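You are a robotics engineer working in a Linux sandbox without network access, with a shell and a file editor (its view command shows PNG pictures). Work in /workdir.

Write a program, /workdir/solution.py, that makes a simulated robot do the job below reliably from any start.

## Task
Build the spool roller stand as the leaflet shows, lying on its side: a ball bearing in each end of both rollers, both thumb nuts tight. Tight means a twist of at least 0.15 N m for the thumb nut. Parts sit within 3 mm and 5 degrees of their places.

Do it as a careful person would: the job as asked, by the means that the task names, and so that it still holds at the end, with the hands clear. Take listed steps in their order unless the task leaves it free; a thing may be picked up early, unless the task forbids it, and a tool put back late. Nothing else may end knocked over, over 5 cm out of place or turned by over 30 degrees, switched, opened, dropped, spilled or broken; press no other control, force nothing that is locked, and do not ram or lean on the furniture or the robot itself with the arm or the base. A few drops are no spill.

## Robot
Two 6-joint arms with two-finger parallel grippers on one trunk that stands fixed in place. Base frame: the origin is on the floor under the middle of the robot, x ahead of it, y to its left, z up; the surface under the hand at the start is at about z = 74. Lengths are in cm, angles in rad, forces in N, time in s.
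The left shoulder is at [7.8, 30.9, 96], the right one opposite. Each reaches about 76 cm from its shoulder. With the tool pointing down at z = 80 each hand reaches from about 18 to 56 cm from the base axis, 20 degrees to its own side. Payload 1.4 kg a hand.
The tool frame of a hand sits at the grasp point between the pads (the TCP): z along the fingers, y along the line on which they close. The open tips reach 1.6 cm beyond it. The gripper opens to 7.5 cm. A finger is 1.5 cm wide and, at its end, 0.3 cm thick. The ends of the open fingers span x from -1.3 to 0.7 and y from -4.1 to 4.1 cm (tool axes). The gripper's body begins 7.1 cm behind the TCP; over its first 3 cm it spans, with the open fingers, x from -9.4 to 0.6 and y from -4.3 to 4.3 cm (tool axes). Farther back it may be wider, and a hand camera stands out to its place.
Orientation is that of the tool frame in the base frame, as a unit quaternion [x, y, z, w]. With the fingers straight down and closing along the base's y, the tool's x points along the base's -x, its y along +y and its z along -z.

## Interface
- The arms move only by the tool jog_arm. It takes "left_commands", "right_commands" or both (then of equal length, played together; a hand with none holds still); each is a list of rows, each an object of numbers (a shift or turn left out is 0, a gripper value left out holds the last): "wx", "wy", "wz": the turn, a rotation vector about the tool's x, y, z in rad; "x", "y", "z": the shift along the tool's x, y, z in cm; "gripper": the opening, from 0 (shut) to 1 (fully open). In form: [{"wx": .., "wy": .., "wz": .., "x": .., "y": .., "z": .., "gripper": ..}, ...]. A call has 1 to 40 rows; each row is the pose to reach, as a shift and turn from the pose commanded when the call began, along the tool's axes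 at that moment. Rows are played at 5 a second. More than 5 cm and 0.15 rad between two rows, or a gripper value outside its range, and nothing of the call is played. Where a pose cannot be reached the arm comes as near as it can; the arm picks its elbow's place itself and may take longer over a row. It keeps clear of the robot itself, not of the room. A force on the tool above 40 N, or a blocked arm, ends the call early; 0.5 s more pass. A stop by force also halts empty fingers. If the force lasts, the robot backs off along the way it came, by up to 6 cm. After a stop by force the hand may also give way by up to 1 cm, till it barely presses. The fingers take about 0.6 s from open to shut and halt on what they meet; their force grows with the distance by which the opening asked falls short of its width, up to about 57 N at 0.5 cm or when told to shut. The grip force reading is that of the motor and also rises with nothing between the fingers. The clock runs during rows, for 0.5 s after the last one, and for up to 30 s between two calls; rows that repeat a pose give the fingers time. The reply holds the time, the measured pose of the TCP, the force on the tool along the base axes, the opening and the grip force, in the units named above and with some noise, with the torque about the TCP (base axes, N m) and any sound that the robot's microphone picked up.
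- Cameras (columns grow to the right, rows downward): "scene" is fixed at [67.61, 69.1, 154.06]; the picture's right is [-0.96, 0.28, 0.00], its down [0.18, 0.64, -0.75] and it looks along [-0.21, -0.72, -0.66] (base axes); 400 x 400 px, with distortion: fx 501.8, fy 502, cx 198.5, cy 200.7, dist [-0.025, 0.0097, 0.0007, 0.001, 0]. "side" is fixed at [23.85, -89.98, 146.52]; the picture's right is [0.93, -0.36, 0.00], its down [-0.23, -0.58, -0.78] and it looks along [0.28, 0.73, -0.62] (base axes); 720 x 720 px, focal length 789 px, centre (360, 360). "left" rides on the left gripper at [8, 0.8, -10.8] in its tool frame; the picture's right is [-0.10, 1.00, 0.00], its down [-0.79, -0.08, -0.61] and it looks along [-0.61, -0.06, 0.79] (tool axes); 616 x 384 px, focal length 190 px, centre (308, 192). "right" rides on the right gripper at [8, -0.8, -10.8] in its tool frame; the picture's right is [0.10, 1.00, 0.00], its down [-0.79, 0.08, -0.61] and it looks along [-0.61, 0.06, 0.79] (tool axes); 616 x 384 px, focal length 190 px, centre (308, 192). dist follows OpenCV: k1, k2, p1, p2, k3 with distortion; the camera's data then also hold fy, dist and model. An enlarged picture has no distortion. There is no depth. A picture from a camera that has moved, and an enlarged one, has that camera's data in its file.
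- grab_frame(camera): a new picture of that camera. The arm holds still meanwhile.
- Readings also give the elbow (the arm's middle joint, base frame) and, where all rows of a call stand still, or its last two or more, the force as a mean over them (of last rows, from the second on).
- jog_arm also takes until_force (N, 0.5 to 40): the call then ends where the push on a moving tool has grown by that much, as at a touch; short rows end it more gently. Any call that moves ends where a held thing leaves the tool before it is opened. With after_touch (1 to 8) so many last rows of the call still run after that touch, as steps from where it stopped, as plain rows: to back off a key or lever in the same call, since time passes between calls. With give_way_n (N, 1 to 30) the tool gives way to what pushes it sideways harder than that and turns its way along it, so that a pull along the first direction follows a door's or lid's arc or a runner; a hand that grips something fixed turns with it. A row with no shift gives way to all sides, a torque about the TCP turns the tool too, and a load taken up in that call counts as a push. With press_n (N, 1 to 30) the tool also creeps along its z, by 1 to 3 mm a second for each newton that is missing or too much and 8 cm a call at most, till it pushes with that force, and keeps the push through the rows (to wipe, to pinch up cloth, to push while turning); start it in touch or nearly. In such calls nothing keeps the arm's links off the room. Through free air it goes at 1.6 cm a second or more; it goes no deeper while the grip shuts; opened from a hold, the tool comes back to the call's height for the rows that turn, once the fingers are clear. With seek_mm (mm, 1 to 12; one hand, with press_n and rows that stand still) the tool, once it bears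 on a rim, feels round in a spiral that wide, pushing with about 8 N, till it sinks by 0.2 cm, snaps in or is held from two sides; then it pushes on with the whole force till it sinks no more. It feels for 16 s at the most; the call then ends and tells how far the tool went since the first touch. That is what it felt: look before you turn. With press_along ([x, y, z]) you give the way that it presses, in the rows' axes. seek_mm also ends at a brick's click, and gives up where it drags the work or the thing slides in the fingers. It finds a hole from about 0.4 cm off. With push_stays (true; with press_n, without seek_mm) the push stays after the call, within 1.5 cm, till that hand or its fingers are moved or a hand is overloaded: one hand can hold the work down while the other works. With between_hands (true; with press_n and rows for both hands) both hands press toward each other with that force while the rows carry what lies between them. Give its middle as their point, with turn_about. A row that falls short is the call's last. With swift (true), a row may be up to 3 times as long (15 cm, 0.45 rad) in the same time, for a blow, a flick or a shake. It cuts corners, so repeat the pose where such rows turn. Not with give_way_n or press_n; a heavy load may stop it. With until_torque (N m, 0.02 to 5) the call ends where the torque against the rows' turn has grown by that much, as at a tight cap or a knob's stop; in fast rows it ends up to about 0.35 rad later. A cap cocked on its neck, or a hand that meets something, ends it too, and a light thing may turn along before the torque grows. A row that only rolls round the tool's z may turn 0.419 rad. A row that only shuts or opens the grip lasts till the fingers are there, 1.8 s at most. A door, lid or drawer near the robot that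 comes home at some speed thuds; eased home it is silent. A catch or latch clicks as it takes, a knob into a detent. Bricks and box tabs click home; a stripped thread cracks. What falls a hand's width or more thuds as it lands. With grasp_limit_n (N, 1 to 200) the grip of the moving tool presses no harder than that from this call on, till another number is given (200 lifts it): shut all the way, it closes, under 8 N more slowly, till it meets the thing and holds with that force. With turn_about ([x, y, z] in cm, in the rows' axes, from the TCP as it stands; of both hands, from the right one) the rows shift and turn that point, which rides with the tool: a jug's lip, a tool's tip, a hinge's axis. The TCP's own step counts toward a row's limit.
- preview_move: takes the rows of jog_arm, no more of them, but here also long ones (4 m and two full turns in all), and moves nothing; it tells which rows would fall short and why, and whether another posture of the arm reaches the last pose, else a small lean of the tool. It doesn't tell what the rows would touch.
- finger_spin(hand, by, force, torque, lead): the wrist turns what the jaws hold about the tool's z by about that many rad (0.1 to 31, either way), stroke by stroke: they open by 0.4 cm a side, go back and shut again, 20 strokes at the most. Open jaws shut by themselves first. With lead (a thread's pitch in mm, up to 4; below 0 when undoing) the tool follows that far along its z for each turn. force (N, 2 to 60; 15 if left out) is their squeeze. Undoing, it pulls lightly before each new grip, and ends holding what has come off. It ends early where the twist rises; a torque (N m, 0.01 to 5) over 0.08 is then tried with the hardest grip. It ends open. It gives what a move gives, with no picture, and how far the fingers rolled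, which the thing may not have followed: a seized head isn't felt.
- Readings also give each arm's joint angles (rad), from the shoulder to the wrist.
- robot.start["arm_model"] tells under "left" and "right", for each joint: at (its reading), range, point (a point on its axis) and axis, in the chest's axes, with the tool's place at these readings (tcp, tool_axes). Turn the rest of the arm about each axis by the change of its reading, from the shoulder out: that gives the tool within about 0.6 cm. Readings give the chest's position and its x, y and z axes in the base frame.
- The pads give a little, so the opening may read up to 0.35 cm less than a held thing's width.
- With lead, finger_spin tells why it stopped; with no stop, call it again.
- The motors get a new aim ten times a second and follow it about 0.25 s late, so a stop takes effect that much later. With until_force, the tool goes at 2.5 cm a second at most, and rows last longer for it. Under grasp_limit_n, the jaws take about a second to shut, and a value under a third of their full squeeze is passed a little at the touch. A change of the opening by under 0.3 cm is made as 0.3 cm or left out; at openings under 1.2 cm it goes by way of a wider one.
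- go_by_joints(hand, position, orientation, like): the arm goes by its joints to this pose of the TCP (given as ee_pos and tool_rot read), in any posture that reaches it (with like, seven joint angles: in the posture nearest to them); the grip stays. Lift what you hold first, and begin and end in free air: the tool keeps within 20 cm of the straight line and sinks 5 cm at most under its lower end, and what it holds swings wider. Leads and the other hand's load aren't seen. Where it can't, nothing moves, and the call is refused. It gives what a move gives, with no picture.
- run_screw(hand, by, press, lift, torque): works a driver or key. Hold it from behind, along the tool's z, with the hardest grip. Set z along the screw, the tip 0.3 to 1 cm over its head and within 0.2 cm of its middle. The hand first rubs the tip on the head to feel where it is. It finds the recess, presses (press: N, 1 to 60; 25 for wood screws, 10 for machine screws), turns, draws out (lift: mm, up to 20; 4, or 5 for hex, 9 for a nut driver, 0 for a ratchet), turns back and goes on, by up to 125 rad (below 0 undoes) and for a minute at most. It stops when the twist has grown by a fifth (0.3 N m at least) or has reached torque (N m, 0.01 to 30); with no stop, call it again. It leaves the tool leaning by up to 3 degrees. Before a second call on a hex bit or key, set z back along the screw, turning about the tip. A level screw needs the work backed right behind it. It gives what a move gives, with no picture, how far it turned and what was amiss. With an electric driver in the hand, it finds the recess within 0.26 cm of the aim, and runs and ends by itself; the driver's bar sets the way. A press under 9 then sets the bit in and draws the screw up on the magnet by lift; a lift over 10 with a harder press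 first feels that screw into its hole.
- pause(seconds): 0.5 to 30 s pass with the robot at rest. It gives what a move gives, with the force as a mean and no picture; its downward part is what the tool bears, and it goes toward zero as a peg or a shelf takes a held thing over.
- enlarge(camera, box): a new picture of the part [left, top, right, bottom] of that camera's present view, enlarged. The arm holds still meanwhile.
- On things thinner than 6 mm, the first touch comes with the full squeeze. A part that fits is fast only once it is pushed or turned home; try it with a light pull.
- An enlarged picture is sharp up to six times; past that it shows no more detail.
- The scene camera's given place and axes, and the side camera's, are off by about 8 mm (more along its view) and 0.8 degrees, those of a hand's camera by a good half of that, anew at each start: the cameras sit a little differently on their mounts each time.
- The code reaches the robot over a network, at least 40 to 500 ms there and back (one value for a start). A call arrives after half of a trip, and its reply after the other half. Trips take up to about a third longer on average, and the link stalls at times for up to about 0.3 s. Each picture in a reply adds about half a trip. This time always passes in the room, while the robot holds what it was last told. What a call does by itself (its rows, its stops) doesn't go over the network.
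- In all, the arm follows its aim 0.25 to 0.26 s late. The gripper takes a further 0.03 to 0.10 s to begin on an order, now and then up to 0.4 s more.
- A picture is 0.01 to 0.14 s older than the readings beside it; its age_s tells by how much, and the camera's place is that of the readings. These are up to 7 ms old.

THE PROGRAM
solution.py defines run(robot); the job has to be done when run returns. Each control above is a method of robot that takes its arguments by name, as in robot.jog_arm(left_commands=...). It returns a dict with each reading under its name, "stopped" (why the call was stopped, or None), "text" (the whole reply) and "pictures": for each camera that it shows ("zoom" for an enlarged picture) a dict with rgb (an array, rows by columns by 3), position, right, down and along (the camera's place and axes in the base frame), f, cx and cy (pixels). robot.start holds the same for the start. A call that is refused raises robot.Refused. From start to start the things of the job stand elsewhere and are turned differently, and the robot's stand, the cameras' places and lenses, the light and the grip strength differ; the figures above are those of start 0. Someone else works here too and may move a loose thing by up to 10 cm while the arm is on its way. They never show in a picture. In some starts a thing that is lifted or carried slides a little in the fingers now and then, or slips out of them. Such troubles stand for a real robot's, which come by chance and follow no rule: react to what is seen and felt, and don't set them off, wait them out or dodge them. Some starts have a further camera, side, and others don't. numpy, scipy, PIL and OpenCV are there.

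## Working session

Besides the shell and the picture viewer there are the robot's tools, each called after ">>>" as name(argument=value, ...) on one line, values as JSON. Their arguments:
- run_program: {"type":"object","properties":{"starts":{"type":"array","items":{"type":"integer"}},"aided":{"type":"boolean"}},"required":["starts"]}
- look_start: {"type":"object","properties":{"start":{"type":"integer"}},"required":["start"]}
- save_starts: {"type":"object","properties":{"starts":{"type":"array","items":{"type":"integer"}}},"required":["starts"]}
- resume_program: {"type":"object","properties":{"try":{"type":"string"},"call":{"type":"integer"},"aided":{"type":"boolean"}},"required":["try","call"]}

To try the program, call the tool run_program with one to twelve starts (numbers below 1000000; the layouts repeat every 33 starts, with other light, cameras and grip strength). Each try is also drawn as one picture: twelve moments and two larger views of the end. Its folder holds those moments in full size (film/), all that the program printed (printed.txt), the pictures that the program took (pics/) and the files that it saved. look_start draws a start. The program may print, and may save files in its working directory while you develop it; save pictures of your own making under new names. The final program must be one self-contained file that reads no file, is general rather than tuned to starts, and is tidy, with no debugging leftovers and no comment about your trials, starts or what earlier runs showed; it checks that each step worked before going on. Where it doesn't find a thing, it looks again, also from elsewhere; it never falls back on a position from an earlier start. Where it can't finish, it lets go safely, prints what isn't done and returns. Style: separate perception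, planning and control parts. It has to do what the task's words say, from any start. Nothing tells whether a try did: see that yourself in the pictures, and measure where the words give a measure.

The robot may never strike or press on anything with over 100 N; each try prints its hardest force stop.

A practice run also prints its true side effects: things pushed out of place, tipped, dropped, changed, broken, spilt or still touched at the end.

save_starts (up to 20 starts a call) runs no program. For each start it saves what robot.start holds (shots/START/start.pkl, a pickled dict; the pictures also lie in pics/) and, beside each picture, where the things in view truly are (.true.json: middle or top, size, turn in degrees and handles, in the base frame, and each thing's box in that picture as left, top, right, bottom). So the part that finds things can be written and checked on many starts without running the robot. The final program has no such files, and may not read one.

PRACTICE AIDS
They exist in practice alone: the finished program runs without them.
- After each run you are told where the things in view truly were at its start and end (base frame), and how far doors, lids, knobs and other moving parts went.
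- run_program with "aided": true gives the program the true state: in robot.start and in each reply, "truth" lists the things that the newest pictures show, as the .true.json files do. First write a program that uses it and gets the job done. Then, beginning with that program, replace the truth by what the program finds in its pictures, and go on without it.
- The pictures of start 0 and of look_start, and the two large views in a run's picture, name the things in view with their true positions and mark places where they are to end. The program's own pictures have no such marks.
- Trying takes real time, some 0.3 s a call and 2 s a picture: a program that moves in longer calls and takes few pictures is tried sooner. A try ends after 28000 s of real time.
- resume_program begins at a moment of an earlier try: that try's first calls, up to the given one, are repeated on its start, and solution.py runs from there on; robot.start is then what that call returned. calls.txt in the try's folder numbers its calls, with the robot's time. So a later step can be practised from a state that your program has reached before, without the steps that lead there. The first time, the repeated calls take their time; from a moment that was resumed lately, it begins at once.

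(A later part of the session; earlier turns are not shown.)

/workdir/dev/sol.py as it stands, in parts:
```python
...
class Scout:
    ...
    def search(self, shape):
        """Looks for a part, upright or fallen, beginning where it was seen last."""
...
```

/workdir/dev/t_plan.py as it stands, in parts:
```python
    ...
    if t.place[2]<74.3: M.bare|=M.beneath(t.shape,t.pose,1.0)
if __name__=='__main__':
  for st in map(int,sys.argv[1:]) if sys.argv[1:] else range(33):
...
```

```bash
cd /workdir && for s in 6 20 24 31 11; do echo "=== $s"; W=150 dev/lg 30 $s 10 11 | grep -v "on stand" | grep -v NEW | awk '/stroke/{n++; if (n>2 && n<12 && !bad) next} /TROUBLE/{bad=1} {print}' | head -24; done
```

```text
=== 6
STEP 10 fastening a thumb nut
  pick [319] thumb nut right at [47.17 -7.67 73.99] tilt 20 course 81 cost 0.4
   pick miss [0.79 -0.14 -0.08 0.11 0.02 0.18] F[0.0, 0.1, 1.6] w4.39
   in hand [0.46 -0.39 0.62 0.07 -0.03 0.21] F[2.2, 0.4, -0.9] w2.67
   pick miss [-1.34 0.88 0.05 0.12 0.24 0.06] F[-0.1, -1.0, 0.7] w6.83
   offset [342] [0.16 0.3 25.28 -0.43 0.02 0.24]
   offset [345] [-0.36 -0.18 13.12 -0.18 0.13 0.08]
   stroke [347] right 160 tilt 20 twist 0.05 counted 9.99 seen 9.99 ([84.0, 85.4], -148.0) [38.13 -1.13] 82
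   stroke [350] right 160 tilt 30 twist 0.01 counted 9.94 seen 9.95 ([83.9, 85.3], 51.0) [38.16 -1.19] 82
   stroke [383] right 160 tilt 30 twist 0.04 counted 9.38 seen 9.40 ([83.4, 84.8], -99.0) [38.65 -1.2] 82
   stroke [386] right 160 tilt 30 twist -0.05 counted 9.33 seen 9.34 ([83.3, 84.7], 103.0) [38.7 -1.22] 82
   stroke [390] right 70 tilt 30 twist 0.08 counted 9.30 seen 9.34 ([83.3, 84.7], 34.0) [38.77 -1.2] 83
   stroke [393] right 70 tilt 30 twist 0.53 counted 9.28 seen 9.33 ([83.3, 84.7], 9.0) [38.8 -1.2] 82
   [396] jog_arm STOPPED: stopped in row 23 (right hand): the held thing left the tool; the commanded pose is now the measured one
  TROUBLE [396] Trouble the fingers missed the thumb nut < check_grip stroke run_home fasten attempt drive
  RECOVER [396] False
  stand at [405] [38.27 -1.27 74.01] 81
   pick miss [-1.42 1.13 -0.47 -0.08 0.16 -0.54] F[0.4, 1.4, 0.9] w6.79
   stroke [419] right 70 tilt 30 twist 0.55 counted 9.25 seen 9.34 ([83.3, 84.7], 6.0) [38.3 -1.25] 80
   [422] jog_arm STOPPED: stopped in row 21 (right hand): the held thing left the tool; the commanded pose is now the measured one
  TROUBLE [422] Trouble the fingers missed the thumb nut < check_grip stroke run_home fasten attempt drive
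  RECOVER [422] False
  TROUBLE [431] Trouble the left arm did not get to its place < travel park look_from around tour find_stand
  RECOVER [431] True
=== 20
STEP 10 fastening a thumb nut
  pick [343] thumb nut right at [39.79 -30.99 73.99] tilt 20 course 1 cost 0.4
   pick miss [-1.42 -0.27 0.16 0.1 0.01 0.42] F[-0.5, 0.0, 1.9] w4.38
   in hand [0.65 2.23 0.08 0.3 0. 0.43] F[-1.0, 0.3, -1.6] w2.64
   pick miss [-0.24 1.21 1.46 0.01 0.12 0.12] F[0.4, 0.6, 1.2] w6.85
   offset [366] [-2.8 -5.38 24.86 0.28 0.28 -0.04]
   offset [369] [1.63 0.52 11.42 -0.18 -0.23 0.03]
   offset [372] [-0.36 0.03 12.83 0.16 0.07 0.08]
   stroke [374] right 160 tilt 20 twist 0.02 counted 9.99 seen 9.99 ([84.0, 85.4], -98.0) [40.36 -4.85] 92
   stroke [377] right 160 tilt 31 twist 0.03 counted 9.94 seen 9.97 ([83.9, 85.3], 103.0) [40.32 -4.82] 92
   stroke [410] right 160 tilt 30 twist 0.01 counted 9.38 seen 9.42 ([83.4, 84.8], -50.0) [40.82 -4.87] 92
   stroke [413] right 160 tilt 30 twist 0.03 counted 9.33 seen 9.36 ([83.3, 84.7], 151.0) [40.88 -4.87] 92
   stroke [417] right 70 tilt 30 twist 0.09 counted 9.30 seen 9.33 ([83.3, 84.7], 82.0) [41.02 -4.86] 92
   stroke [420] right 70 tilt 30 twist 1.05 counted 9.28 seen 9.31 ([83.3, 84.8], 59.0) [41.1 -4.84] 92
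   [424] jog_arm STOPPED: stopped in row 22 (right hand): the held thing left the tool; the commanded pose is now the measured one
  TROUBLE [424] Trouble the fingers missed the thumb nut < check_grip stroke run_home fasten attempt drive
  RECOVER [424] False
  stand at [434] [40.25 -5.13 74.] 89
   pick miss [-1.23 0.79 0.85 0.1 0.25 0.08] F[0.4, 1.2, 1.6] w6.78
   [449] jog_arm STOPPED: stopped in row 23 (right hand): the held thing left the tool; the commanded pose is now the measured one
  TROUBLE [449] Trouble the fingers missed the thumb nut < check_grip stroke run_home fasten attempt drive
  RECOVER [449] False
  TROUBLE [457] Trouble the left arm did not get to its place < travel park look_from around tour find_stand
  RECOVER [457] True
=== 24
STEP 10 fastening a thumb nut
  pick [262] thumb nut right at [30.08 -15.38 74.] tilt 20 course 29 cost 0.4
   pick miss [0.4 -0.51 1.26 0.18 -0.05 0.47] F[0.1, 0.3, 0.9] w4.42
   in hand [-0.2 1.04 1.58 0.34 -0.09 0.51] F[-0.3, 0.0, -2.0] w2.64
   pick miss [0.41 0.23 -0. 0.27 0.63 -0.42] F[0.4, 0.4, 1.0] w6.77
   offset [285] [-0.05 -0.58 23.42 0.48 0.56 0.84]
   offset [288] [0.43 0.01 11.97 -0.02 0.02 -0.16]
   stroke [290] right 160 tilt 20 twist 0.03 counted 9.99 seen 9.99 ([84.0, 85.4], 7.0) [32.92 1.18] 90
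   [295] jog_arm STOPPED: stopped in row 12 (right hand): the force on the tool passed its limit at 42 N (the readings are from after the stop); the c
  TROUBLE [295] Trouble the fingers missed the thumb nut < check_grip stroke run_home fasten attempt drive
  RECOVER [295] False
  stand at [306] [34.8 -4.32 74.] 90
   pick miss [-1.07 -1.4 -0.13 -0.33 0.06 0.18] F[0.3, 0.5, 2.6] w6.8
   stroke [320] right 160 tilt 30 twist 0.05 counted 9.94 seen 9.97 ([83.9, 85.3], -179.0) [34.86 -4.49] 90
  TROUBLE [321] Trouble the right arm was held up < wind_back run_home fasten attempt drive run <module>
  RECOVER [321] False
  stand at [329] [34.87 -4.71 74.] 91
   pick miss [0.12 -0.82 0.55 0.01 0.08 0.24] F[0.2, -0.3, 1.5] w6.8
  TROUBLE [344] Trouble the right arm was held up < nudge wind_back run_home fasten attempt drive run
  RECOVER [344] True
  stand at [352] [35.02 -5.02 74.] 91
   pick miss [0.37 -1.32 0.01 -0.19 0.2 -0.21] F[0.0, 0.6, 2.3] w6.8
  TROUBLE [366] Trouble the right arm did not get to its place < travel wind_back run_home fasten attempt drive run
  RECOVER [366] False
=== 31
STEP 10 fastening a thumb nut
  pick [278] thumb nut left at [48.97 -8.31 73.99] tilt 40 course -81 cost 0.7
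   pick miss [-0.18 -0.76 0.24 0.11 0.12 -0.15] F[-1.7, 0.8, 0.6] w4.44
   in hand [0.08 0.1 1.6 0.68 -0. -0.05] F[1.1, -0.9, -2.3] w2.62
   pick miss [0.22 -0.48 -0.07 -0.04 0.03 -0.02] F[-0.5, -0.7, 2.1] w6.79
   offset [302] [2.87 3.59 23.09 0.12 -0.51 0.53]
   offset [305] [-0.05 0.14 12.94 -0.24 -0.03 0.13]
   stroke [307] left 160 tilt 39 twist 0.00 counted 9.99 seen 9.99 ([84.0, 85.4], -111.0) [39.37 0.1] -90
   stroke [311] left 160 tilt 30 twist 0.03 counted 9.94 seen 9.92 ([83.9, 85.3], 97.0) [39.59 0.16] -90
  RECOVER [320] False
  stand at [329] [39.87 0.26 74.01] -90
   pick miss [-0.28 0.02 -0.07 -0.19 0.06 -0.13] F[0.4, -0.6, 0.9] w6.79
  RECOVER [348] False
  stand at [357] [40.35 0.36 74.01] -91
   pick miss [-0.38 0.38 0.4 0.15 0.18 0.2] F[0.7, 0.2, 1.2] w6.79
  RECOVER [380] True
  stand at [389] [40.08 0.51 74.01] -85
   pick miss [0.11 1.05 0.09 -0.18 0.31 0.4] F[-1.4, 0.7, 2.0] w6.79
  RECOVER [408] False
  stand at [417] [39.75 0.8 74.01] -86
   pick miss [-0.91 -0.1 -0.9 0.06 0.09 0.04] F[-0.4, -0.3, 2.2] w6.79
   stroke [431] left 160 tilt 30 twist 0.04 counted 9.61 seen 9.42 ([83.4, 84.8], 2.0) [39.78 0.82] -86
  TROUBLE [436] Trouble the fingers missed the thumb nut < check_grip stroke run_home fasten attempt drive
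  RECOVER [436] False
=== 11
STEP 10 fastening a thumb nut
  pick [328] thumb nut left at [38.91 -2.54 73.99] tilt 40 course -132 cost 0.7
   pick miss [0.5 -0.51 0.09 0.08 0.15 -0.75] F[-0.3, 0.9, 1.2] w4.37
   in hand [-0.12 0.08 0.65 0.03 0.31 -0.52] F[1.0, -0.1, -2.4] w2.68
   pick miss [-0.25 -0.1 0.66 -0.29 0.77 -0.01] F[0.2, -1.0, 1.5] w6.79
   offset [356] [6.24 1.72 23.06 0.32 -0.4 0.06]
   offset [359] [-0.07 0.38 12.69 -0.32 0.07 -0.14]
   stroke [361] left 160 tilt 40 twist 0.06 counted 9.99 seen 9.99 ([84.0, 85.4], -82.0) [33.21 -11.26] -76
   stroke [365] left 160 tilt 30 twist 0.06 counted 9.94 seen 9.94 ([83.9, 85.3], 118.0) [33.33 -11.16] -76
  RECOVER [370] False
  stand at [380] [33.25 -11.06 74.01] -75
  forget [388] axle plate [33.25 -11.1 74.01]
  TROUBLE [388] Missing the axle plate is not where it was < locate reach_for steady fasten attempt drive
  RECOVER [388] False
  stand at [394] [33.21 -11.1 74.01] -75
  forget [402] axle plate [33.25 -11.11 74.01]
  TROUBLE [402] Missing the axle plate is not where it was < locate reach_for steady fasten attempt drive
  RECOVER [402] True
  stand at [408] [33.23 -11.07 74.01] -75
  forget [416] axle plate [33.25 -11.11 74.01]
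  TROUBLE [416] Missing the axle plate is not where it was < locate reach_for steady fasten attempt drive
  RECOVER [416] False
  stand at [422] [33.24 -11.05 74.01] -75
  forget [430] axle plate [33.25 -11.09 74.01]
```

```bash
cd /workdir && sed -n '/stroke \[307\]/,/\[352\]/p' runs/030_start31/log.txt | grep -vE "NEW" | cut -c1-200 | sed -E 's/ +/ /g' | head -40; sed -n 306,322p runs/030_start31/calls.txt; ls runs/030_start31/pics | tail -5; cat src/e_eye.py
```

```text
 stroke [307] left 160 tilt 39 twist 0.00 counted 9.99 seen 9.99 ([84.0, 85.4], -111.0) [39.37 0.1 ] -90
 fit 199 [309] axle plate 519/569 at [39.79 0.22 74.07] d [-0.12 0.42 0.06] [ 0.09 -0.03 0.34] sd [0.27 0.27 0.17]
 on stand thumb nut [-0.48 0.93 -0.57 -1. -0.19 0. ]
 stroke [311] left 160 tilt 30 twist 0.03 counted 9.94 seen 9.92 ([83.9, 85.3], 97.0) [39.59 0.16] -90
 fit 200 [313] axle plate 474/565 at [39.84 0.25 74.05] d [-0.1 0.25 0.04] [0.06 0.06 0.11] sd [0.26 0.26 0.17]
 on stand thumb nut [-0.53 0.75 -0.3 -0.86 -0.45 -0. ]
 stroke [315] left 160 tilt 30 twist 0.03 counted 9.88 seen 9.86 ([83.9, 85.3], -58.0) [39.72 0.17] -90
 fit 201 [317] axle plate 398/511 at [39.89 0.5 73.89] d [-0.32 0.17 -0.12] [-0.34 0.04 0.42] sd [0.26 0.26 0.17]
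 on stand thumb nut [-0.49 0.58 -0.17 -0.99 -0.33 0. ]
 TROUBLE [320] Trouble the fingers missed the thumb nut < check_grip stroke run_home fasten attempt drive
 RECOVER [320] False
 fit 202 [329] axle plate 349/419 at [39.9 0.16 74.07] d [0.14 0.02 0.06] [ 0.05 -0.2 -0.04] sd [0.39 0.4 0.17]
 stand at [329] [39.87 0.26 74.01] -90
 fit 203 [334] axle plate 334/453 at [40.13 0.09 74.04] d [0.18 0.26 0.03] [0.11 0.04 0.6 ] sd [0.33 0.39 0.21]
 fit 204 [337] axle plate 275/384 at [40.07 0.1 74.01] d [ 0.04 0.07 -0. ] [-0.03 -0.01 -0.15] sd [0.17 0.2 0.14]
 pick miss [-0.28 0.02 -0.07 -0.19 0.06 -0.13] F[0.4, -0.6, 0.9] w6.79
 fit 205 [341] axle plate 378/500 at [39.93 0.25 74.06] d [-0.12 -0.09 0.04] [-0.25 0.16 -1.17] sd [0.36 0.36 0.17]
 on stand thumb nut [-0.68 0.41 -0.62 -0.52 -0.48 0. ]
 stroke [343] left 160 tilt 30 twist 0.01 counted 9.83 seen 9.78 ([83.8, 85.2], -11.0) [40.06 0.15] -90
 fit 206 [345] axle plate 374/504 at [40.14 0.59 73.9 ] d [-0.43 0.07 -0.11] [-0.43 0.12 0.05] sd [0.27 0.27 0.17]
 on stand thumb nut [-0.72 0.51 -0.49 -0.64 -0.59 -0. ]
 TROUBLE [348] Trouble the fingers missed the thumb nut < check_grip stroke run_home fasten attempt drive
 RECOVER [348] False
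 fit 207 [357] axle plate 336/425 at [40.46 0.25 74.12] d [0.09 0.27 0.11] [ 0.17 -0.24 -0.42] sd [0.39 0.4 0.17]
 stand at [357] [40.35 0.36 74.01] -91
 fit 208 [362] axle plate 334/453 at [40.66 0.27 74.06] d [0.08 0.31 0.05] [0.11 0.16 0.44] sd [0.32 0.38 0.2 ]
 fit 209 [365] axle plate 273/384 at [40.56 0.28 73.99] d [ 0.01 0.04 -0.02] [ 0.03 -0.07 -0.04] sd [0.16 0.19 0.14]
 pick miss [-0.38 0.38 0.4 0.15 0.18 0.2 ] F[0.7, 0.2, 1.2] w6.79
 fit 210 [369] axle plate 387/489 at [40.53 0.39 74.02] d [-0.1 0. 0.01] [-0.21 0.2 -0.18] sd [0.35 0.35 0.17]
 on stand thumb nut [-0.75 0.21 -0.69 -0.58 -0.45 0. ]
 stroke [371] left 160 tilt 30 twist 0.01 counted 9.77 seen 9.69 ([83.7, 85.1], 56.0) [40.62 0.28] -91
 fit 211 [373] axle plate 409/547 at [40.66 0.47 74.04] d [-0.19 0.04 0.03] [-0.06 0.1 -0.19] sd [0.27 0.27 0.17]
 on stand thumb nut [-0.84 0.48 -0.53 -0.65 -0.29 -0. ]
 stroke [375] left 160 tilt 30 twist 0.04 counted 9.72 seen 9.62 ([83.6, 85.0], -103.0) [40.65 0.36] -91
 fit 212 [377] axle plate 401/514 at [40.8 0.77 73.91] d [-0.42 0.14 -0.1 ] [-0.27 0.13 0.15] sd [0.26 0.26 0.17]
 on stand thumb nut [-0.68 0.2 -0.39 -0.74 -0.41 0. ]
 TROUBLE [380] Trouble the fingers missed the thumb nut < check_grip stroke run_home fasten attempt drive
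 RECOVER [380] True
 fit 213 [389] axle plate 313/405 at [39.98 0.41 74.13] d [ 0.13 -0.8 0.11] [-0.02 -0.17 5.96] sd [0.39 0.4 0.17]
 stand at [389] [40.08 0.51 74.01] -85
306 624.2 s jog_arm
307 630.5 s jog_arm
308 638.6 s jog_arm
309 638.7 s enlarge
310 641.6 s jog_arm
311 648.3 s jog_arm
312 656.1 s jog_arm
313 656.2 s enlarge
314 659.0 s jog_arm
315 665.3 s jog_arm
316 673.1 s jog_arm
317 673.3 s enlarge
318 676.0 s jog_arm
319 678.5 s jog_arm
320 684.9 s jog_arm
321 685.0 s grab_frame
322 687.3 s jog_arm
528_zoom.png
531_zoom.json
531_zoom.png
535_zoom.json
535_zoom.png


# ======================================================================================
# Perception: colours, the bare bench, and the hand cameras
# ======================================================================================

def colour_masks(picture):
    red, green, blue = np.moveaxis(cv2.GaussianBlur(picture.rgb, (0, 0), 0.6), -1, 0) + 1e-3
    green, blue = green / red, blue / red
    seal = ((green < 0.76) & (blue > 0.42 + 0.4 * (green - 0.7)) & (blue > 0.1 + 0.6 * green) & (red > 0.35)).astype(np.uint8)
    return {"wood": (green > 0.62) & (green < 0.8) & (blue > 0.26) & (blue < 0.5) & (red > 0.3),
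            "orange": (green < 0.59) & (blue < 0.23) & (red > 0.5),
            "red": cv2.dilate(seal, np.ones((3, 3), np.uint8)) > 0,
            "blue": (blue > 1.4) & (blue * red > 0.2),
            "pale": (blue > 0.52) & (blue < 1.1) & (red > 0.55),
            "dark": (red < 0.45) & (blue > 0.42) & (blue < 1.3)}


def along_axis(bottom, top, aside=0.0):
    return np.linspace(bottom, top, 6)[:, None] * UP + [0, aside, 0]


@dataclass
class Look:
    """How a part shows in a wide picture; the points of all but long parts are laid out for an eye at +x."""
    colour: str
    core: np.ndarray              # points that have the colour
    beside: np.ndarray            # points that mostly have not
    ground: np.ndarray            # points on the bench around it
    bare: float                   # the share of them that has to be wood
    spread: float
    long: bool = False            # whether the points are laid out in the part's own axes


LOOKS = {
    PLATE: Look("orange", rectangle(6.6, 1.7, 0.8, 0.1, 1.0)[0], rectangle(8.5, 3.7, 0.4, 0.1, 1.0)[0],
                rectangle(9.5, 5.0, 0, 0.1, 2.0)[0], 0.45, 7.5, True),
    BRACE: Look("blue", along_axis(1.5, 8.5), circle(4.5, 5.0, count=12)[0], circle(6.5, 0, count=16)[0], 0.3, 3.5),
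    ROLLER: Look("pale", np.vstack([along_axis(0.5, 6, -0.9), along_axis(0.5, 6, 0.9), circle(1.6, 7.4, count=6)[0]]),
                 np.vstack([along_axis(0.5, 7.4, -2.7), along_axis(0.5, 7.4, 2.7), [(2.9, 0, 0), (-3.2, 0, 7.4)] * 2]),
                 circle(3.0, 0, count=16)[0], 0.4, 2.0),
    NUT: Look("dark", circle(0.9, 0.9, count=8)[0], circle(2.4, 0.6, count=12)[0], circle(2.8, 0, count=16)[0], 0.55, 1.5),
    BEARING: Look("red", circle(0.78, 0.7, count=10)[0], circle(1.7, 0.7, count=10)[0], circle(5.0, 0, count=16)[0], 0.3, 1.5),
    LYING_BRACE: Look("blue", rectangle(3.4, 1.5, 0.8, 0.1, 0.8)[0], rectangle(5.4, 3.1, 0.4, 0.1, 1.0)[0],
                      rectangle(6.0, 4.0, 0, 0.1, 2.0)[0], 0.3, 4.0, True),
    LYING_ROLLER: Look("pale", rectangle(3.0, 0.8, 1.9, 0.1, 0.8)[0], rectangle(5.2, 3.0, 1.9, 0.1, 1.0)[0],
                       rectangle(6.0, 4.0, 0, 0.1, 2.0)[0], 0.3, 3.0, True),
}
BENCH_X, BENCH_Y = np.arange(12, 88, 0.25), np.arange(-80, 80, 0.25)


def bench_grid(stride=1):
    x, y = np.meshgrid(BENCH_X[::stride], BENCH_Y[::stride], indexing="ij")
    return np.stack([x, y, np.full_like(x, BENCH)], -1)


def mask_at(picture, mask, points):
    column, row = np.moveaxis(np.clip(np.round(picture.project(points)).astype(int), 0, picture.size - 1), -1, 0)
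    return mask[row, column]


def coloured_share(picture, mask, points):
    """For each row of points: the share of the visible ones that have the colour, and the share that is visible."""
    seen = picture.sees(points.reshape(-1, 3)).reshape(points.shape[:-1])
    return (mask_at(picture, mask, points) & seen).sum(-1) / np.maximum(seen.sum(-1), 1), seen.mean(-1)


def sightings(picture, masks, shape, rest):
    """Rough poses at which the colours of the picture suggest this part, the likeliest first."""
    look = LOOKS[shape]
    mask = masks[look.colour]
    cells = bench_grid(1 if look.spread < 2 else 2).reshape(-1, 3) + rest * UP
    away = picture.pose[:3, 3] - cells
    cells = cells[(np.linalg.norm(away, axis=1) < 52) & (unit(away)[:, 2] > 0.5)]
    probes = cells[:, None] + (circle(0.9, look.core[0, 2], count=4)[0] if look.long else look.core[::3])
    cells = cells[mask_at(picture, mask, probes).mean(1) > 0.6]
    cells = cells[picture.sees(cells + look.core.mean(0))]
    away = picture.pose[:3, 3] - cells
    found = []
    for yaws in np.arange(0, np.pi, 10 * DEG)[:, None] if look.long else [np.arctan2(away[:, 1], away[:, 0])]:
        if not len(cells):
            break
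        turns = Rotation.from_rotvec(np.broadcast_to(yaws, len(cells))[:, None] * UP).as_matrix()
        inside, visible = coloured_share(picture, mask, cells[:, None] + look.core @ np.swapaxes(turns, 1, 2))
        likely = (inside > 0.75) & (visible > 0.55)
        places, turns = cells[likely], turns[likely]
        outside, _ = coloured_share(picture, mask, places[:, None] + look.beside @ np.swapaxes(turns, 1, 2))
        wood, _ = coloured_share(picture, masks["wood"], places[:, None] + look.ground @ np.swapaxes(turns, 1, 2) - rest * UP)
        scores = inside[likely] - outside + 0.2 * visible[likely]
        keep = (scores > 0.75) & (outside < 0.35) & (wood > look.bare)
        found += zip(scores[keep], poses(places[keep], turns[keep]))
    kept = []
    for _, where in sorted(found, key=lambda entry: -entry[0]):
        if all(norm(where[:3, 3] - other[:3, 3]) > 1.5 * look.spread for other in kept):
            kept.append(where)
    return kept


def stand_sightings(picture, stand):
    """Rough poses of the stand: its side plate shows whole, but the other parts hide some of its axle plate."""
    masks = colour_masks(picture)
    if stand.has(SIDE_PLATE):
        return [shifted(where, -UP * SidePlate.seat) for where in sightings(picture, masks, PLATE, SidePlate.seat)]
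    near = cv2.dilate(masks["orange"].astype(np.uint8), np.ones((35, 35), np.uint8)) > 0
    masks["orange"] |= near & (masks["pale"] | masks["blue"])
    return sightings(picture, masks, PLATE, 0.0)


class BenchMap:
    """Where the bench has been seen bare, on a grid of half centimetres."""
    SPACING = 0.5

    def __init__(self):
        self.cells = bench_grid(2)
        self.bare = np.zeros(self.cells.shape[:2], bool)
        self.inland = np.zeros(self.cells.shape[:2])          # how far each cell lies behind the near edge

    def draw(self, pictures):
        cells = self.cells.reshape(-1, 3)
        for picture in pictures:
            steep = unit(picture.pose[:3, 3] - cells)[:, 2] > 0.4
            wood = cv2.erode(colour_masks(picture)["wood"].astype(np.uint8), np.ones((2, 2), np.uint8)) > 0
            self.bare |= (steep & mask_at(picture, wood, cells) & picture.sees(cells)).reshape(self.bare.shape)
        x, y = self.cells[..., 0], self.cells[..., 1]
        stretches = self.distances(self.bare) > 1.2
        columns = stretches.any(0) & (np.abs(y[0]) < 50)
        slope, offset = siegelslopes(x[stretches.argmax(0), 0][columns] - 1.2, y[0, columns])
        self.inland = x - offset - slope * y
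        self.bare &= self.inland > 0

    def index(self, points):
        steps = np.round((np.asarray(points)[..., :2] - self.cells[0, 0, :2]) / self.SPACING).astype(int)
        return tuple(np.moveaxis(np.clip(steps, 0, np.array(self.bare.shape) - 1), -1, 0))

    def distances(self, mask):
        """For each cell, how far it is to the nearest one outside the mask."""
        return cv2.distanceTransform(mask.astype(np.uint8), cv2.DIST_L2, 5) * self.SPACING

    def beneath(self, shape, where, margin):
        """The cells that a part covers."""
        local = apply(inv(where), self.cells)[..., :2]
        return np.all(np.abs(local) < np.abs(shape.skin()).max(0)[:2] + margin, axis=-1)

    def clutter(self):
        """Points on top of whatever covers the bench: low if it is narrow, and rising if it is wide."""
        depth = self.distances(~self.bare)
        covered = ((self.inland > 2) & (np.cumsum(self.bare, axis=0) > 0) & (depth > 0.6))[::2, ::2]
        heights = np.where(depth < 3.5, 2.3, np.minimum(1.8 * depth + 1, 28))[::2, ::2]
        return self.cells[::2, ::2][covered] + heights[covered][:, None] * UP


def tool_reading(reply, hand):
    return pose(reply[hand + "_ee_pos"], Rotation.from_quat(reply[hand + "_tool_rot"]).as_matrix())


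class Eye:
    """The camera of one hand; what it sees goes into the belief."""

    def __init__(self, robot, hand, belief):
        self.robot, self.hand, self.belief = robot, hand, belief
        first = robot.start["pictures"][hand]
        self.gains = colour_gains(first["rgb"])
        self.frame = Picture(first, self.gains)
        self.mount = inv(tool_reading(robot.start, hand)) @ self.frame.pose

    def aim(self, picture, tool=None):
        """Gives a picture the camera's pose and the gripper that hides a part of it."""
        tool = self.belief.tool(self.hand) if tool is None else tool
        picture.pose = tool @ self.mount
        picture.blockers = [s.grown(0.2).moved(tool) for s in gripper_solids(self.belief.openings[self.hand])]
        return picture

    def snap(self, points=None, margin=1.0):
        """A new picture, enlarged as far as it still holds these points with a margin."""
        if points is None:
            return self.aim(Picture(self.robot.grab_frame(camera=self.hand)["pictures"][self.hand], self.gains))
        frame = self.aim(self.frame)
        pixels = np.clip(frame.project(points), 0, frame.size)
        border = margin * frame.f / norm(points.mean(0) - frame.pose[:3, 3])
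        low, high = pixels.min(0) - border, pixels.max(0) + border
        half = frame.size / 2 * np.clip(((high - low) / frame.size).max(), 1 / 6, 0.98)
        middle = np.clip((low + high) / 2, half, frame.size - half)
        box = [float(edge) for edge in np.r_[middle - half, middle + half]]
        return self.aim(Picture(self.robot.enlarge(camera=self.hand, box=box)["pictures"]["zoom"], self.gains))

    def calibrate(self):
        """Finds how the camera truly sits on the hand; the bench has to be behind the fingers."""
        opening = self.belief.openings[self.hand]
        tips = np.array([(0, side * (opening / 2 + 1), z) for side in (-1, 1) for z in (1.6, -3.5)])
        mount = locate_camera(self.snap(apply(self.belief.tool(self.hand), tips), 1.5), self.mount, opening)
        if mount is not None:
            self.mount = mount
        return mount is not None

    def blockers(self, without=None, with_load=True, tool=None):
        solids = [s for t in self.belief.things if t is not without for s in t.shape.solids_at(t.pose, 0.15)]
        other = OTHER[self.hand]
        solids += [s.grown(0.4).moved(self.belief.tool(other)) for s in gripper_solids(self.belief.openings[other])]
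        load = self.belief.loads[self.hand]
        if load and with_load:
            solids += load.shape.solids_at((self.belief.tool(self.hand) if tool is None else tool) @ load.pose, 0.25)
        return solids

    def share_in_view(self, thing, tool=None):
        """How much of the thing's outline neither the picture's border nor anything else cuts off."""
        frame = self.aim(self.frame, tool)
        edges = thing.shape.edges(apply(inv(thing.pose), frame.pose[:3, 3]))
        seen = frame.sees(apply(thing.pose, edges.points), self.blockers(thing, tool=tool))
        return float(seen @ edges.weights / max(edges.weights.sum(), 1e-9))

    def close_up(self, thing):
        _, doubt = self.belief.expectation(self.hand, thing)
        return self.snap(apply(thing.pose, thing.shape.skin()), 0.6 + min(2.5 * np.sqrt(np.diag(doubt)[:3].max()), 4))

    def examine(self, thing, pictures):
        """Fits the thing in these pictures, leaving the belief as it is."""
        pictures = [self.aim(picture) for picture in pictures]
        _, doubt = self.belief.expectation(self.hand, thing)
        return find_shape(thing.shape, pictures, thing.pose, doubt, self.blockers(thing))

    def locate(self, thing, pictures=None):
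        """Looks at the thing and corrects the belief; tells whether it was there."""
        fit = self.examine(thing, pictures or [self.close_up(thing)])
        return fit.good() and self.belief.correct(self.hand, thing, fit)

    def part_on_stand(self, shape, seat, picture):
        """Where a part truly is on the stand, as a step from its seat; None if it is not about there."""
        stand = self.belief.stand
        blockers = self.blockers(stand) + stand.shape.without(shape, seat).solids_at(stand.pose, -0.05)
        doubt = doubt_of(shape.play, shape.play, 0.15, 0.02, 0.02, 0.02 if shape.symmetry else 1e-4)
        fit = fit_shape(shape, [self.aim(picture)], stand.pose @ seat, doubt, 0.4, blockers)
        return difference(stand.pose @ seat, fit.pose) if fit.good(0.55, 15) else None

    def locate_load(self, doubt, picture=None):
        """Measures how the part sits in the fingers; doubt is given in the tool's axes."""
        load, tool = self.belief.loads[self.hand], self.belief.tool(self.hand)
        picture = self.aim(picture or self.snap(apply(tool @ load.pose, load.shape.skin()), 1.2))
        to_part = carried(load.pose[:3, 3] - FINGERTIPS, load.pose[:3, :3])
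        doubt = to_part @ doubt @ to_part.T
        if not load.shape.symmetry:
            doubt[5], doubt[:, 5], doubt[5, 5] = 0, 0, 1e-8
        fit = find_shape(load.shape, [picture], tool @ load.pose, doubt, self.blockers(with_load=False))
        if fit.good():
            load.pose = inv(tool) @ fit.pose
        return fit.good()
```

```bash
cd /workdir && ls runs/030_start31/pics/*.png | sed 's/.*\///' | awk -F_ '$1>300 && $1<400' | tr '\n' ' '; grep -c . runs/030_start31/calls.txt; grep -nE "enlarge|grab" runs/030_start31/calls.txt | wc -l; ls runs/030_start31/pics/*.png | wc -l;  grep -E "enlarge|grab" runs/030_start31/calls.txt | awk '$1>295 && $1<345{printf "%s:%s ",$1,$4}'; ls runs/030_start31/f | tr '\n' ' '; cat dev/t_fit.py
```

```text
302_zoom.png 303_zoom.png 306_zoom.png 307_zoom.png 309_zoom.png 310_zoom.png 313_zoom.png 314_zoom.png 317_zoom.png 318_zoom.png 322_left.png 324_zoom.png 327_zoom.png 330_zoom.png 334_right.png 336_zoom.png 339_zoom.png 343_zoom.png 344_zoom.png 346_zoom.png 347_zoom.png 352_zoom.png 356_zoom.png 361_zoom.png 365_scene.png 372_left.png 373_zoom.png 377_right.png 379_zoom.png 382_zoom.png 386_zoom.png 390_zoom.png 395_scene.png 486
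204
208
297:enlarge 301:enlarge 302:enlarge 304:enlarge 305:enlarge 309:enlarge 313:enlarge 317:enlarge 321:grab_frame 328:grab_frame 329:enlarge 332:grab_frame 334:enlarge 337:enlarge 341:enlarge 007.pkl 008.pkl 014.pkl 015.pkl 016.pkl 023.pkl 026.pkl 027.pkl 027_bearing.jpg 032.pkl 033.pkl 039.pkl 044.pkl 048.pkl 049.pkl 050.pkl 056.pkl 057.pkl 061.pkl 062.pkl 065.pkl 066.pkl 067.pkl 068.pkl 069.pkl 127_roller.jpg 129_roller.jpg 178.pkl 178_side.jpg 201_trouble.jpg 206_trouble.jpg 212_trouble.jpg 215_axle.jpg 217_trouble.jpg 220_axle.jpg 222_trouble.jpg 225_axle.jpg 227_trouble.jpg 230_axle.jpg import h as H, sol as S, numpy as np, sys, glob, cv2, time
ims=[]
for f in sys.argv[1:]:
    shape,pics,guess,doubt,bl,F0=H.loadfit(f); t=time.time()
    F=H._find(shape,pics,guess,doubt,bl); d=S.difference(guess,F.pose)
    print(f[-20:],shape.name,F0.matched.sum(),len(F0.matched),'->',F.matched.sum(),len(F.matched),d*H.MM,'%.1fs'%(time.time()-t))
    if isinstance(shape,S.AxlePlate):
      for P in pics[-1:]:
        for c in shape.axles:
            p=P.project(S.apply(F.pose,(c[0],c[1],9.9))); r=int(1.1*P.f/S.norm(P.pose[:3,3]-S.apply(F.pose,(c[0],c[1],9.9))))
            if not P.holds(p): continue
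            k=100/r; M=np.array([[k,0,100-k*p[0]],[0,k,100-k*p[1]]]); im=cv2.warpAffine(H.base(P),M,(200,200),flags=cv2.INTER_CUBIC)
            o=S.outline_in(P,shape,F.pose,bl)
            for q in o.pixels: cv2.circle(im,tuple(int(round(v)) for v in M@np.r_[q,1]),1,(0,255,0),-1)
            cv2.putText(im,f[-13:-4],(2,12),0,.45,(0,255,255)); ims.append(im)
while len(ims)%6: ims.append(np.zeros((200,200,3),np.uint8))
if ims: cv2.imwrite('/workdir/view/a.png',np.vstack([np.hstack(ims[i:i+6]) for i in range(0,len(ims),6)]))
```

```bash
cd /workdir && cat > dev/pic.py <<'EOF'
"""pic.py RUN START cols scale CALL... -> view/a.png (pictures taken at or just before these calls)"""
import sys,glob,re,cv2,numpy as np
def files(run,start):
    d=f'/workdir/runs/{int(run):03d}_start{start}'
    calls=[int(l.split()[0]) for l in open(d+'/calls.txt') if re.search('enlarge|grab_frame',l) and l.split()[0].isdigit()]
    fs=sorted([f for f in glob.glob(d+'/pics/*.png') if not f.split('/')[-1].startswith('000')],key=lambda f:int(f.split('/')[-1].split('_')[0]))
    return dict(zip(calls[-len(fs):],fs))
if __name__=='__main__':
    m=files(*sys.argv[1:3]); cols=int(sys.argv[3]); sc=float(sys.argv[4]); ims=[]
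    for c in sys.argv[5:]:
        k=max(k for k in m if k<=int(c)); im=cv2.imread(m[k]); h,w=int(384*sc),int(616*sc)
        s=min(h/im.shape[0],w/im.shape[1]); im=cv2.resize(im,None,fx=s,fy=s,interpolation=cv2.INTER_AREA); o=np.zeros((h,w,3),np.uint8); o[:im.shape[0],:im.shape[1]]=im[:h,:w]
        cv2.putText(o,str(k),(3,14),0,.5,(0,255,255)); ims.append(o)
    while len(ims)%cols: ims.append(ims[0]*0)
    cv2.imwrite('/workdir/view/a.png',np.vstack([np.hstack(ims[i:i+cols]) for i in range(0,len(ims),cols)]))
EOF
python3 dev/pic.py 30 31 2 1 309 313 317 321
```

```text
(no output)
```

View /workdir/view/a.png

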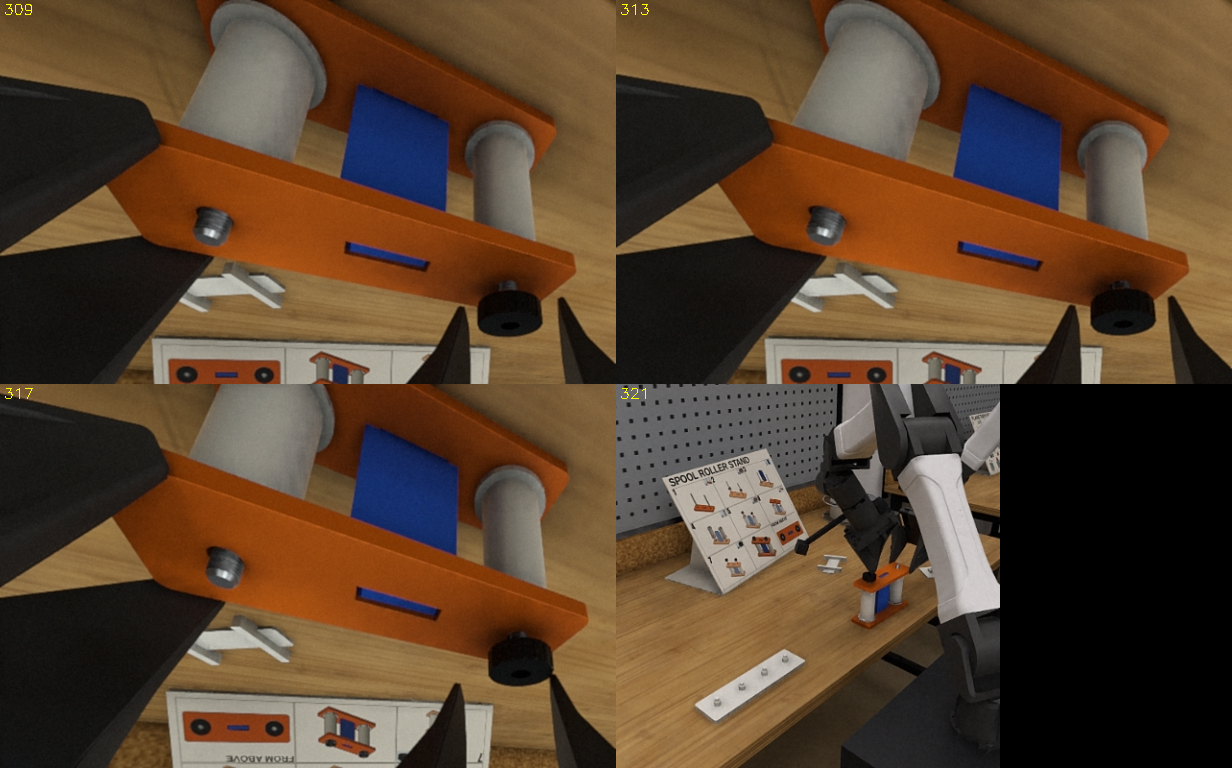

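```bash
cd /workdir && sed -n '/stroke \[290\]/,/\[375\]/p' runs/030_start24/log.txt | cut -c1-330 | sed -E 's/ +/ /g' | head -40; sed -n 288,297p runs/030_start24/calls.txt;  python3 dev/pic.py 30 24 2 1 288 292 296 318; grep -n "HAND_CAMERA =" -B22 -A8 src/b_shapes.py
```

```text
 stroke [290] right 160 tilt 20 twist 0.03 counted 9.99 seen 9.99 ([84.0, 85.4], 7.0) [32.92 1.18] 90
 fit 186 [292] axle plate 409/496 at [32.65 1.04 73.72] d [-0.14 0.27 -0.28] [ 0.36 0.33 -0.25] sd [0.26 0.29 0.17]
 on stand thumb nut [-0.58 -0.28 1.12 0.1 -0.34 0. ]
 [295] jog_arm STOPPED: stopped in row 12 (right hand): the force on the tool passed its limit at 42 N (the readings are from after the stop); the commanded pose is now the measured one
 TROUBLE [295] Trouble the fingers missed the thumb nut < check_grip stroke run_home fasten attempt drive
 RECOVER [295] False
 NEW [301] axle plate [34.6, -4.0, 79.0] y91 t0
 NEW [301] ball bearing [34.6, 1.1, 75.3] y-178 t0
 NEW [301] flanged roller [34.6, 1.1, 78.7] y111 t0
 NEW [301] ball bearing [34.7, -9.2, 75.3] y166 t0
 NEW [301] flanged roller [34.7, -9.2, 78.7] y-85 t0
 NEW [301] cross brace [34.6, -4.0, 78.6] y-89 t0
 fit 187 [305] axle plate 13/317 at [33.06 1.19 74.01] d [ 0. -0.21 0.01] [-0.07 0.03 -0.3 ] sd [0.41 0.41 0.16]
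 fit 188 [306] axle plate 277/328 at [34.81 -4.33 74. ] d [-0.83 -0.31 -0. ] [-0.12 0.15 0.18] sd [1.05 1.05 0.18]
 fit 189 [306] axle plate 241/369 at [34.82 -4.34 73.91] d [ 0.84 0.32 -0.09] [-0.21 0.1 0.19] sd [1.05 1.05 0.18]
 fit 190 [306] axle plate 277/328 at [34.81 -4.33 74. ] d [-0. -0. -0.] [-0.01 0.02 -0.01] sd [0.5 0.51 0.18]
 stand at [306] [34.8 -4.32 74. ] 90
 fit 191 [310] axle plate 398/426 at [34.76 -4.46 74.09] d [-0.14 0.05 0.09] [ 0.23 0.14 -0.12] sd [0.32 0.38 0.21]
 fit 192 [313] axle plate 315/360 at [34.8 -4.4 73.99] d [-0.02 0.03 -0.01] [ 0. -0.03 -0.15] sd [0.17 0.2 0.14]
 pick miss [-1.07 -1.4 -0.13 -0.33 0.06 0.18] F[0.3, 0.5, 2.6] w6.8
 fit 193 [318] axle plate 398/439 at [34.72 -4.45 74.07] d [-0.07 0.1 0.07] [ 0.43 -0.24 0.37] sd [0.35 0.4 0.17]
 on stand thumb nut [-0.35 -0.12 -0.07 -0.1 -0.11 -0. ]
 stroke [320] right 160 tilt 30 twist 0.05 counted 9.94 seen 9.97 ([83.9, 85.3], -179.0) [34.86 -4.49] 90
 TROUBLE [321] Trouble the right arm was held up < wind_back run_home fasten attempt drive run <module>
 RECOVER [321] False
 fit 194 [329] axle plate 290/325 at [34.91 -4.69 74.04] d [-0.2 -0.05 0.04] [-0.03 -0.13 0.39] sd [0.4 0.41 0.16]
 stand at [329] [34.87 -4.71 74. ] 91
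 fit 195 [334] axle plate 364/420 at [34.93 -4.75 74.05] d [-0.04 -0.05 0.05] [ 0.02 0.18 -0.02] sd [0.31 0.37 0.2 ]
 fit 196 [337] axle plate 391/459 at [34.89 -4.72 73.99] d [-0.01 0.03 -0.01] [ 0.05 0.01 -0.09] sd [0.18 0.2 0.14]
 pick miss [ 0.12 -0.82 0.55 0.01 0.08 0.24] F[0.2, -0.3, 1.5] w6.8
 fit 197 [343] axle plate 366/439 at [34.91 -4.76 74.02] d [-0.05 0.01 0.01] [ 0.16 -0.19 0.05] sd [0.35 0.39 0.17]
 on stand thumb nut [-0.44 -0.16 0.31 0.06 -0.17 0. ]
 TROUBLE [344] Trouble the right arm was held up < nudge wind_back run_home fasten attempt drive run
 RECOVER [344] True
 fit 198 [352] axle plate 288/324 at [35.04 -4.99 74.03] d [-0.2 -0.09 0.02] [ 0.03 -0.14 0.2 ] sd [0.4 0.41 0.16]
 stand at [352] [35.02 -5.02 74. ] 91
 fit 199 [357] axle plate 366/421 at [35.08 -5.02 74.04] d [-0.01 -0.06 0.04] [-0.05 0.06 -0.07] sd [0.31 0.36 0.2 ]
 fit 200 [360] axle plate 420/465 at [35.04 -5. 74.01] d [0.01 0.01 0.01] [0.01 0.01 0.01] sd [0.17 0.2 0.14]
 pick miss [ 0.37 -1.32 0.01 -0.19 0.2 -0.21] F[0.0, 0.6, 2.3] w6.8
 TROUBLE [366] Trouble the right arm did not get to its place < travel wind_back run_home fasten attempt drive run
288 624.0 s enlarge
289 626.2 s jog_arm
290 632.5 s jog_arm
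291 641.1 s jog_arm
292 641.3 s enlarge
293 644.5 s jog_arm
294 647.1 s jog_arm
295 650.6 s jog_arm
296 650.8 s grab_frame
297 653.3 s jog_arm
370-             ((0.59, 1.01, -1.95), (0.61, 1.73, -3.7), (0, 1, 0), 16),
371-             ((0.32, 0.0, 1.47), (-0.38, 0.0, 1.47), (0, -1, 0), 6),
372-             ((-0.96, 0.0, 1.12), (-2.85, 0.0, -1.47), (0, -1, 0), 16))
373-
374-    def __init__(self, opening):
375-        self.opening = opening
376-
377-    def edges(self, eye):
378-        pieces = []
379-        for side, (first, last, way_out, count) in itertools.product((-1, 1), self.lines):
380-            if way_out[1] < 0 and side * eye[1] > self.opening / 2 - 0.3:
381-                continue
382-            mirror = np.array([1, side, 1])
383-            points = (np.linspace(first, last, count) + [0, self.opening / 2, 0]) * mirror
384-            pieces.append(Edges.of(points, unit(points[-1] - points[0]), way_out * mirror, "bright",
385-                                   3 if way_out[2] else 1))
386-        return Edges.join(pieces)
387-
388-
389-FINGERTIPS = np.array([0.0, 0.0, 1.2])
390-FINGER_SECTIONS = ((1.6, -0.7, 0.6, 0.3), (-1.5, -3.2, 0.7, 0.8), (-4.7, -8.5, 0.7, 2.2), (-7.1, -9.5, 0.7, 2.8))
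391-GRIPPER_BODY = Block.box((-9.4, -4.6, -14), (0.7, 4.6, -6.8))
392:HAND_CAMERA = Block.box((0, -2.8, -14), (10.5, 2.8, -8.8))
393-WRIST = Block.box((-16, -4.5, -28), (0, 4.5, -13))
394-
395-
396-def finger_corners(section, side):
397-    z, back, front, thickness = section
398-    return [(x, side * y, z) for x in (back, front) for y in (0, thickness)]
399-
400-
```

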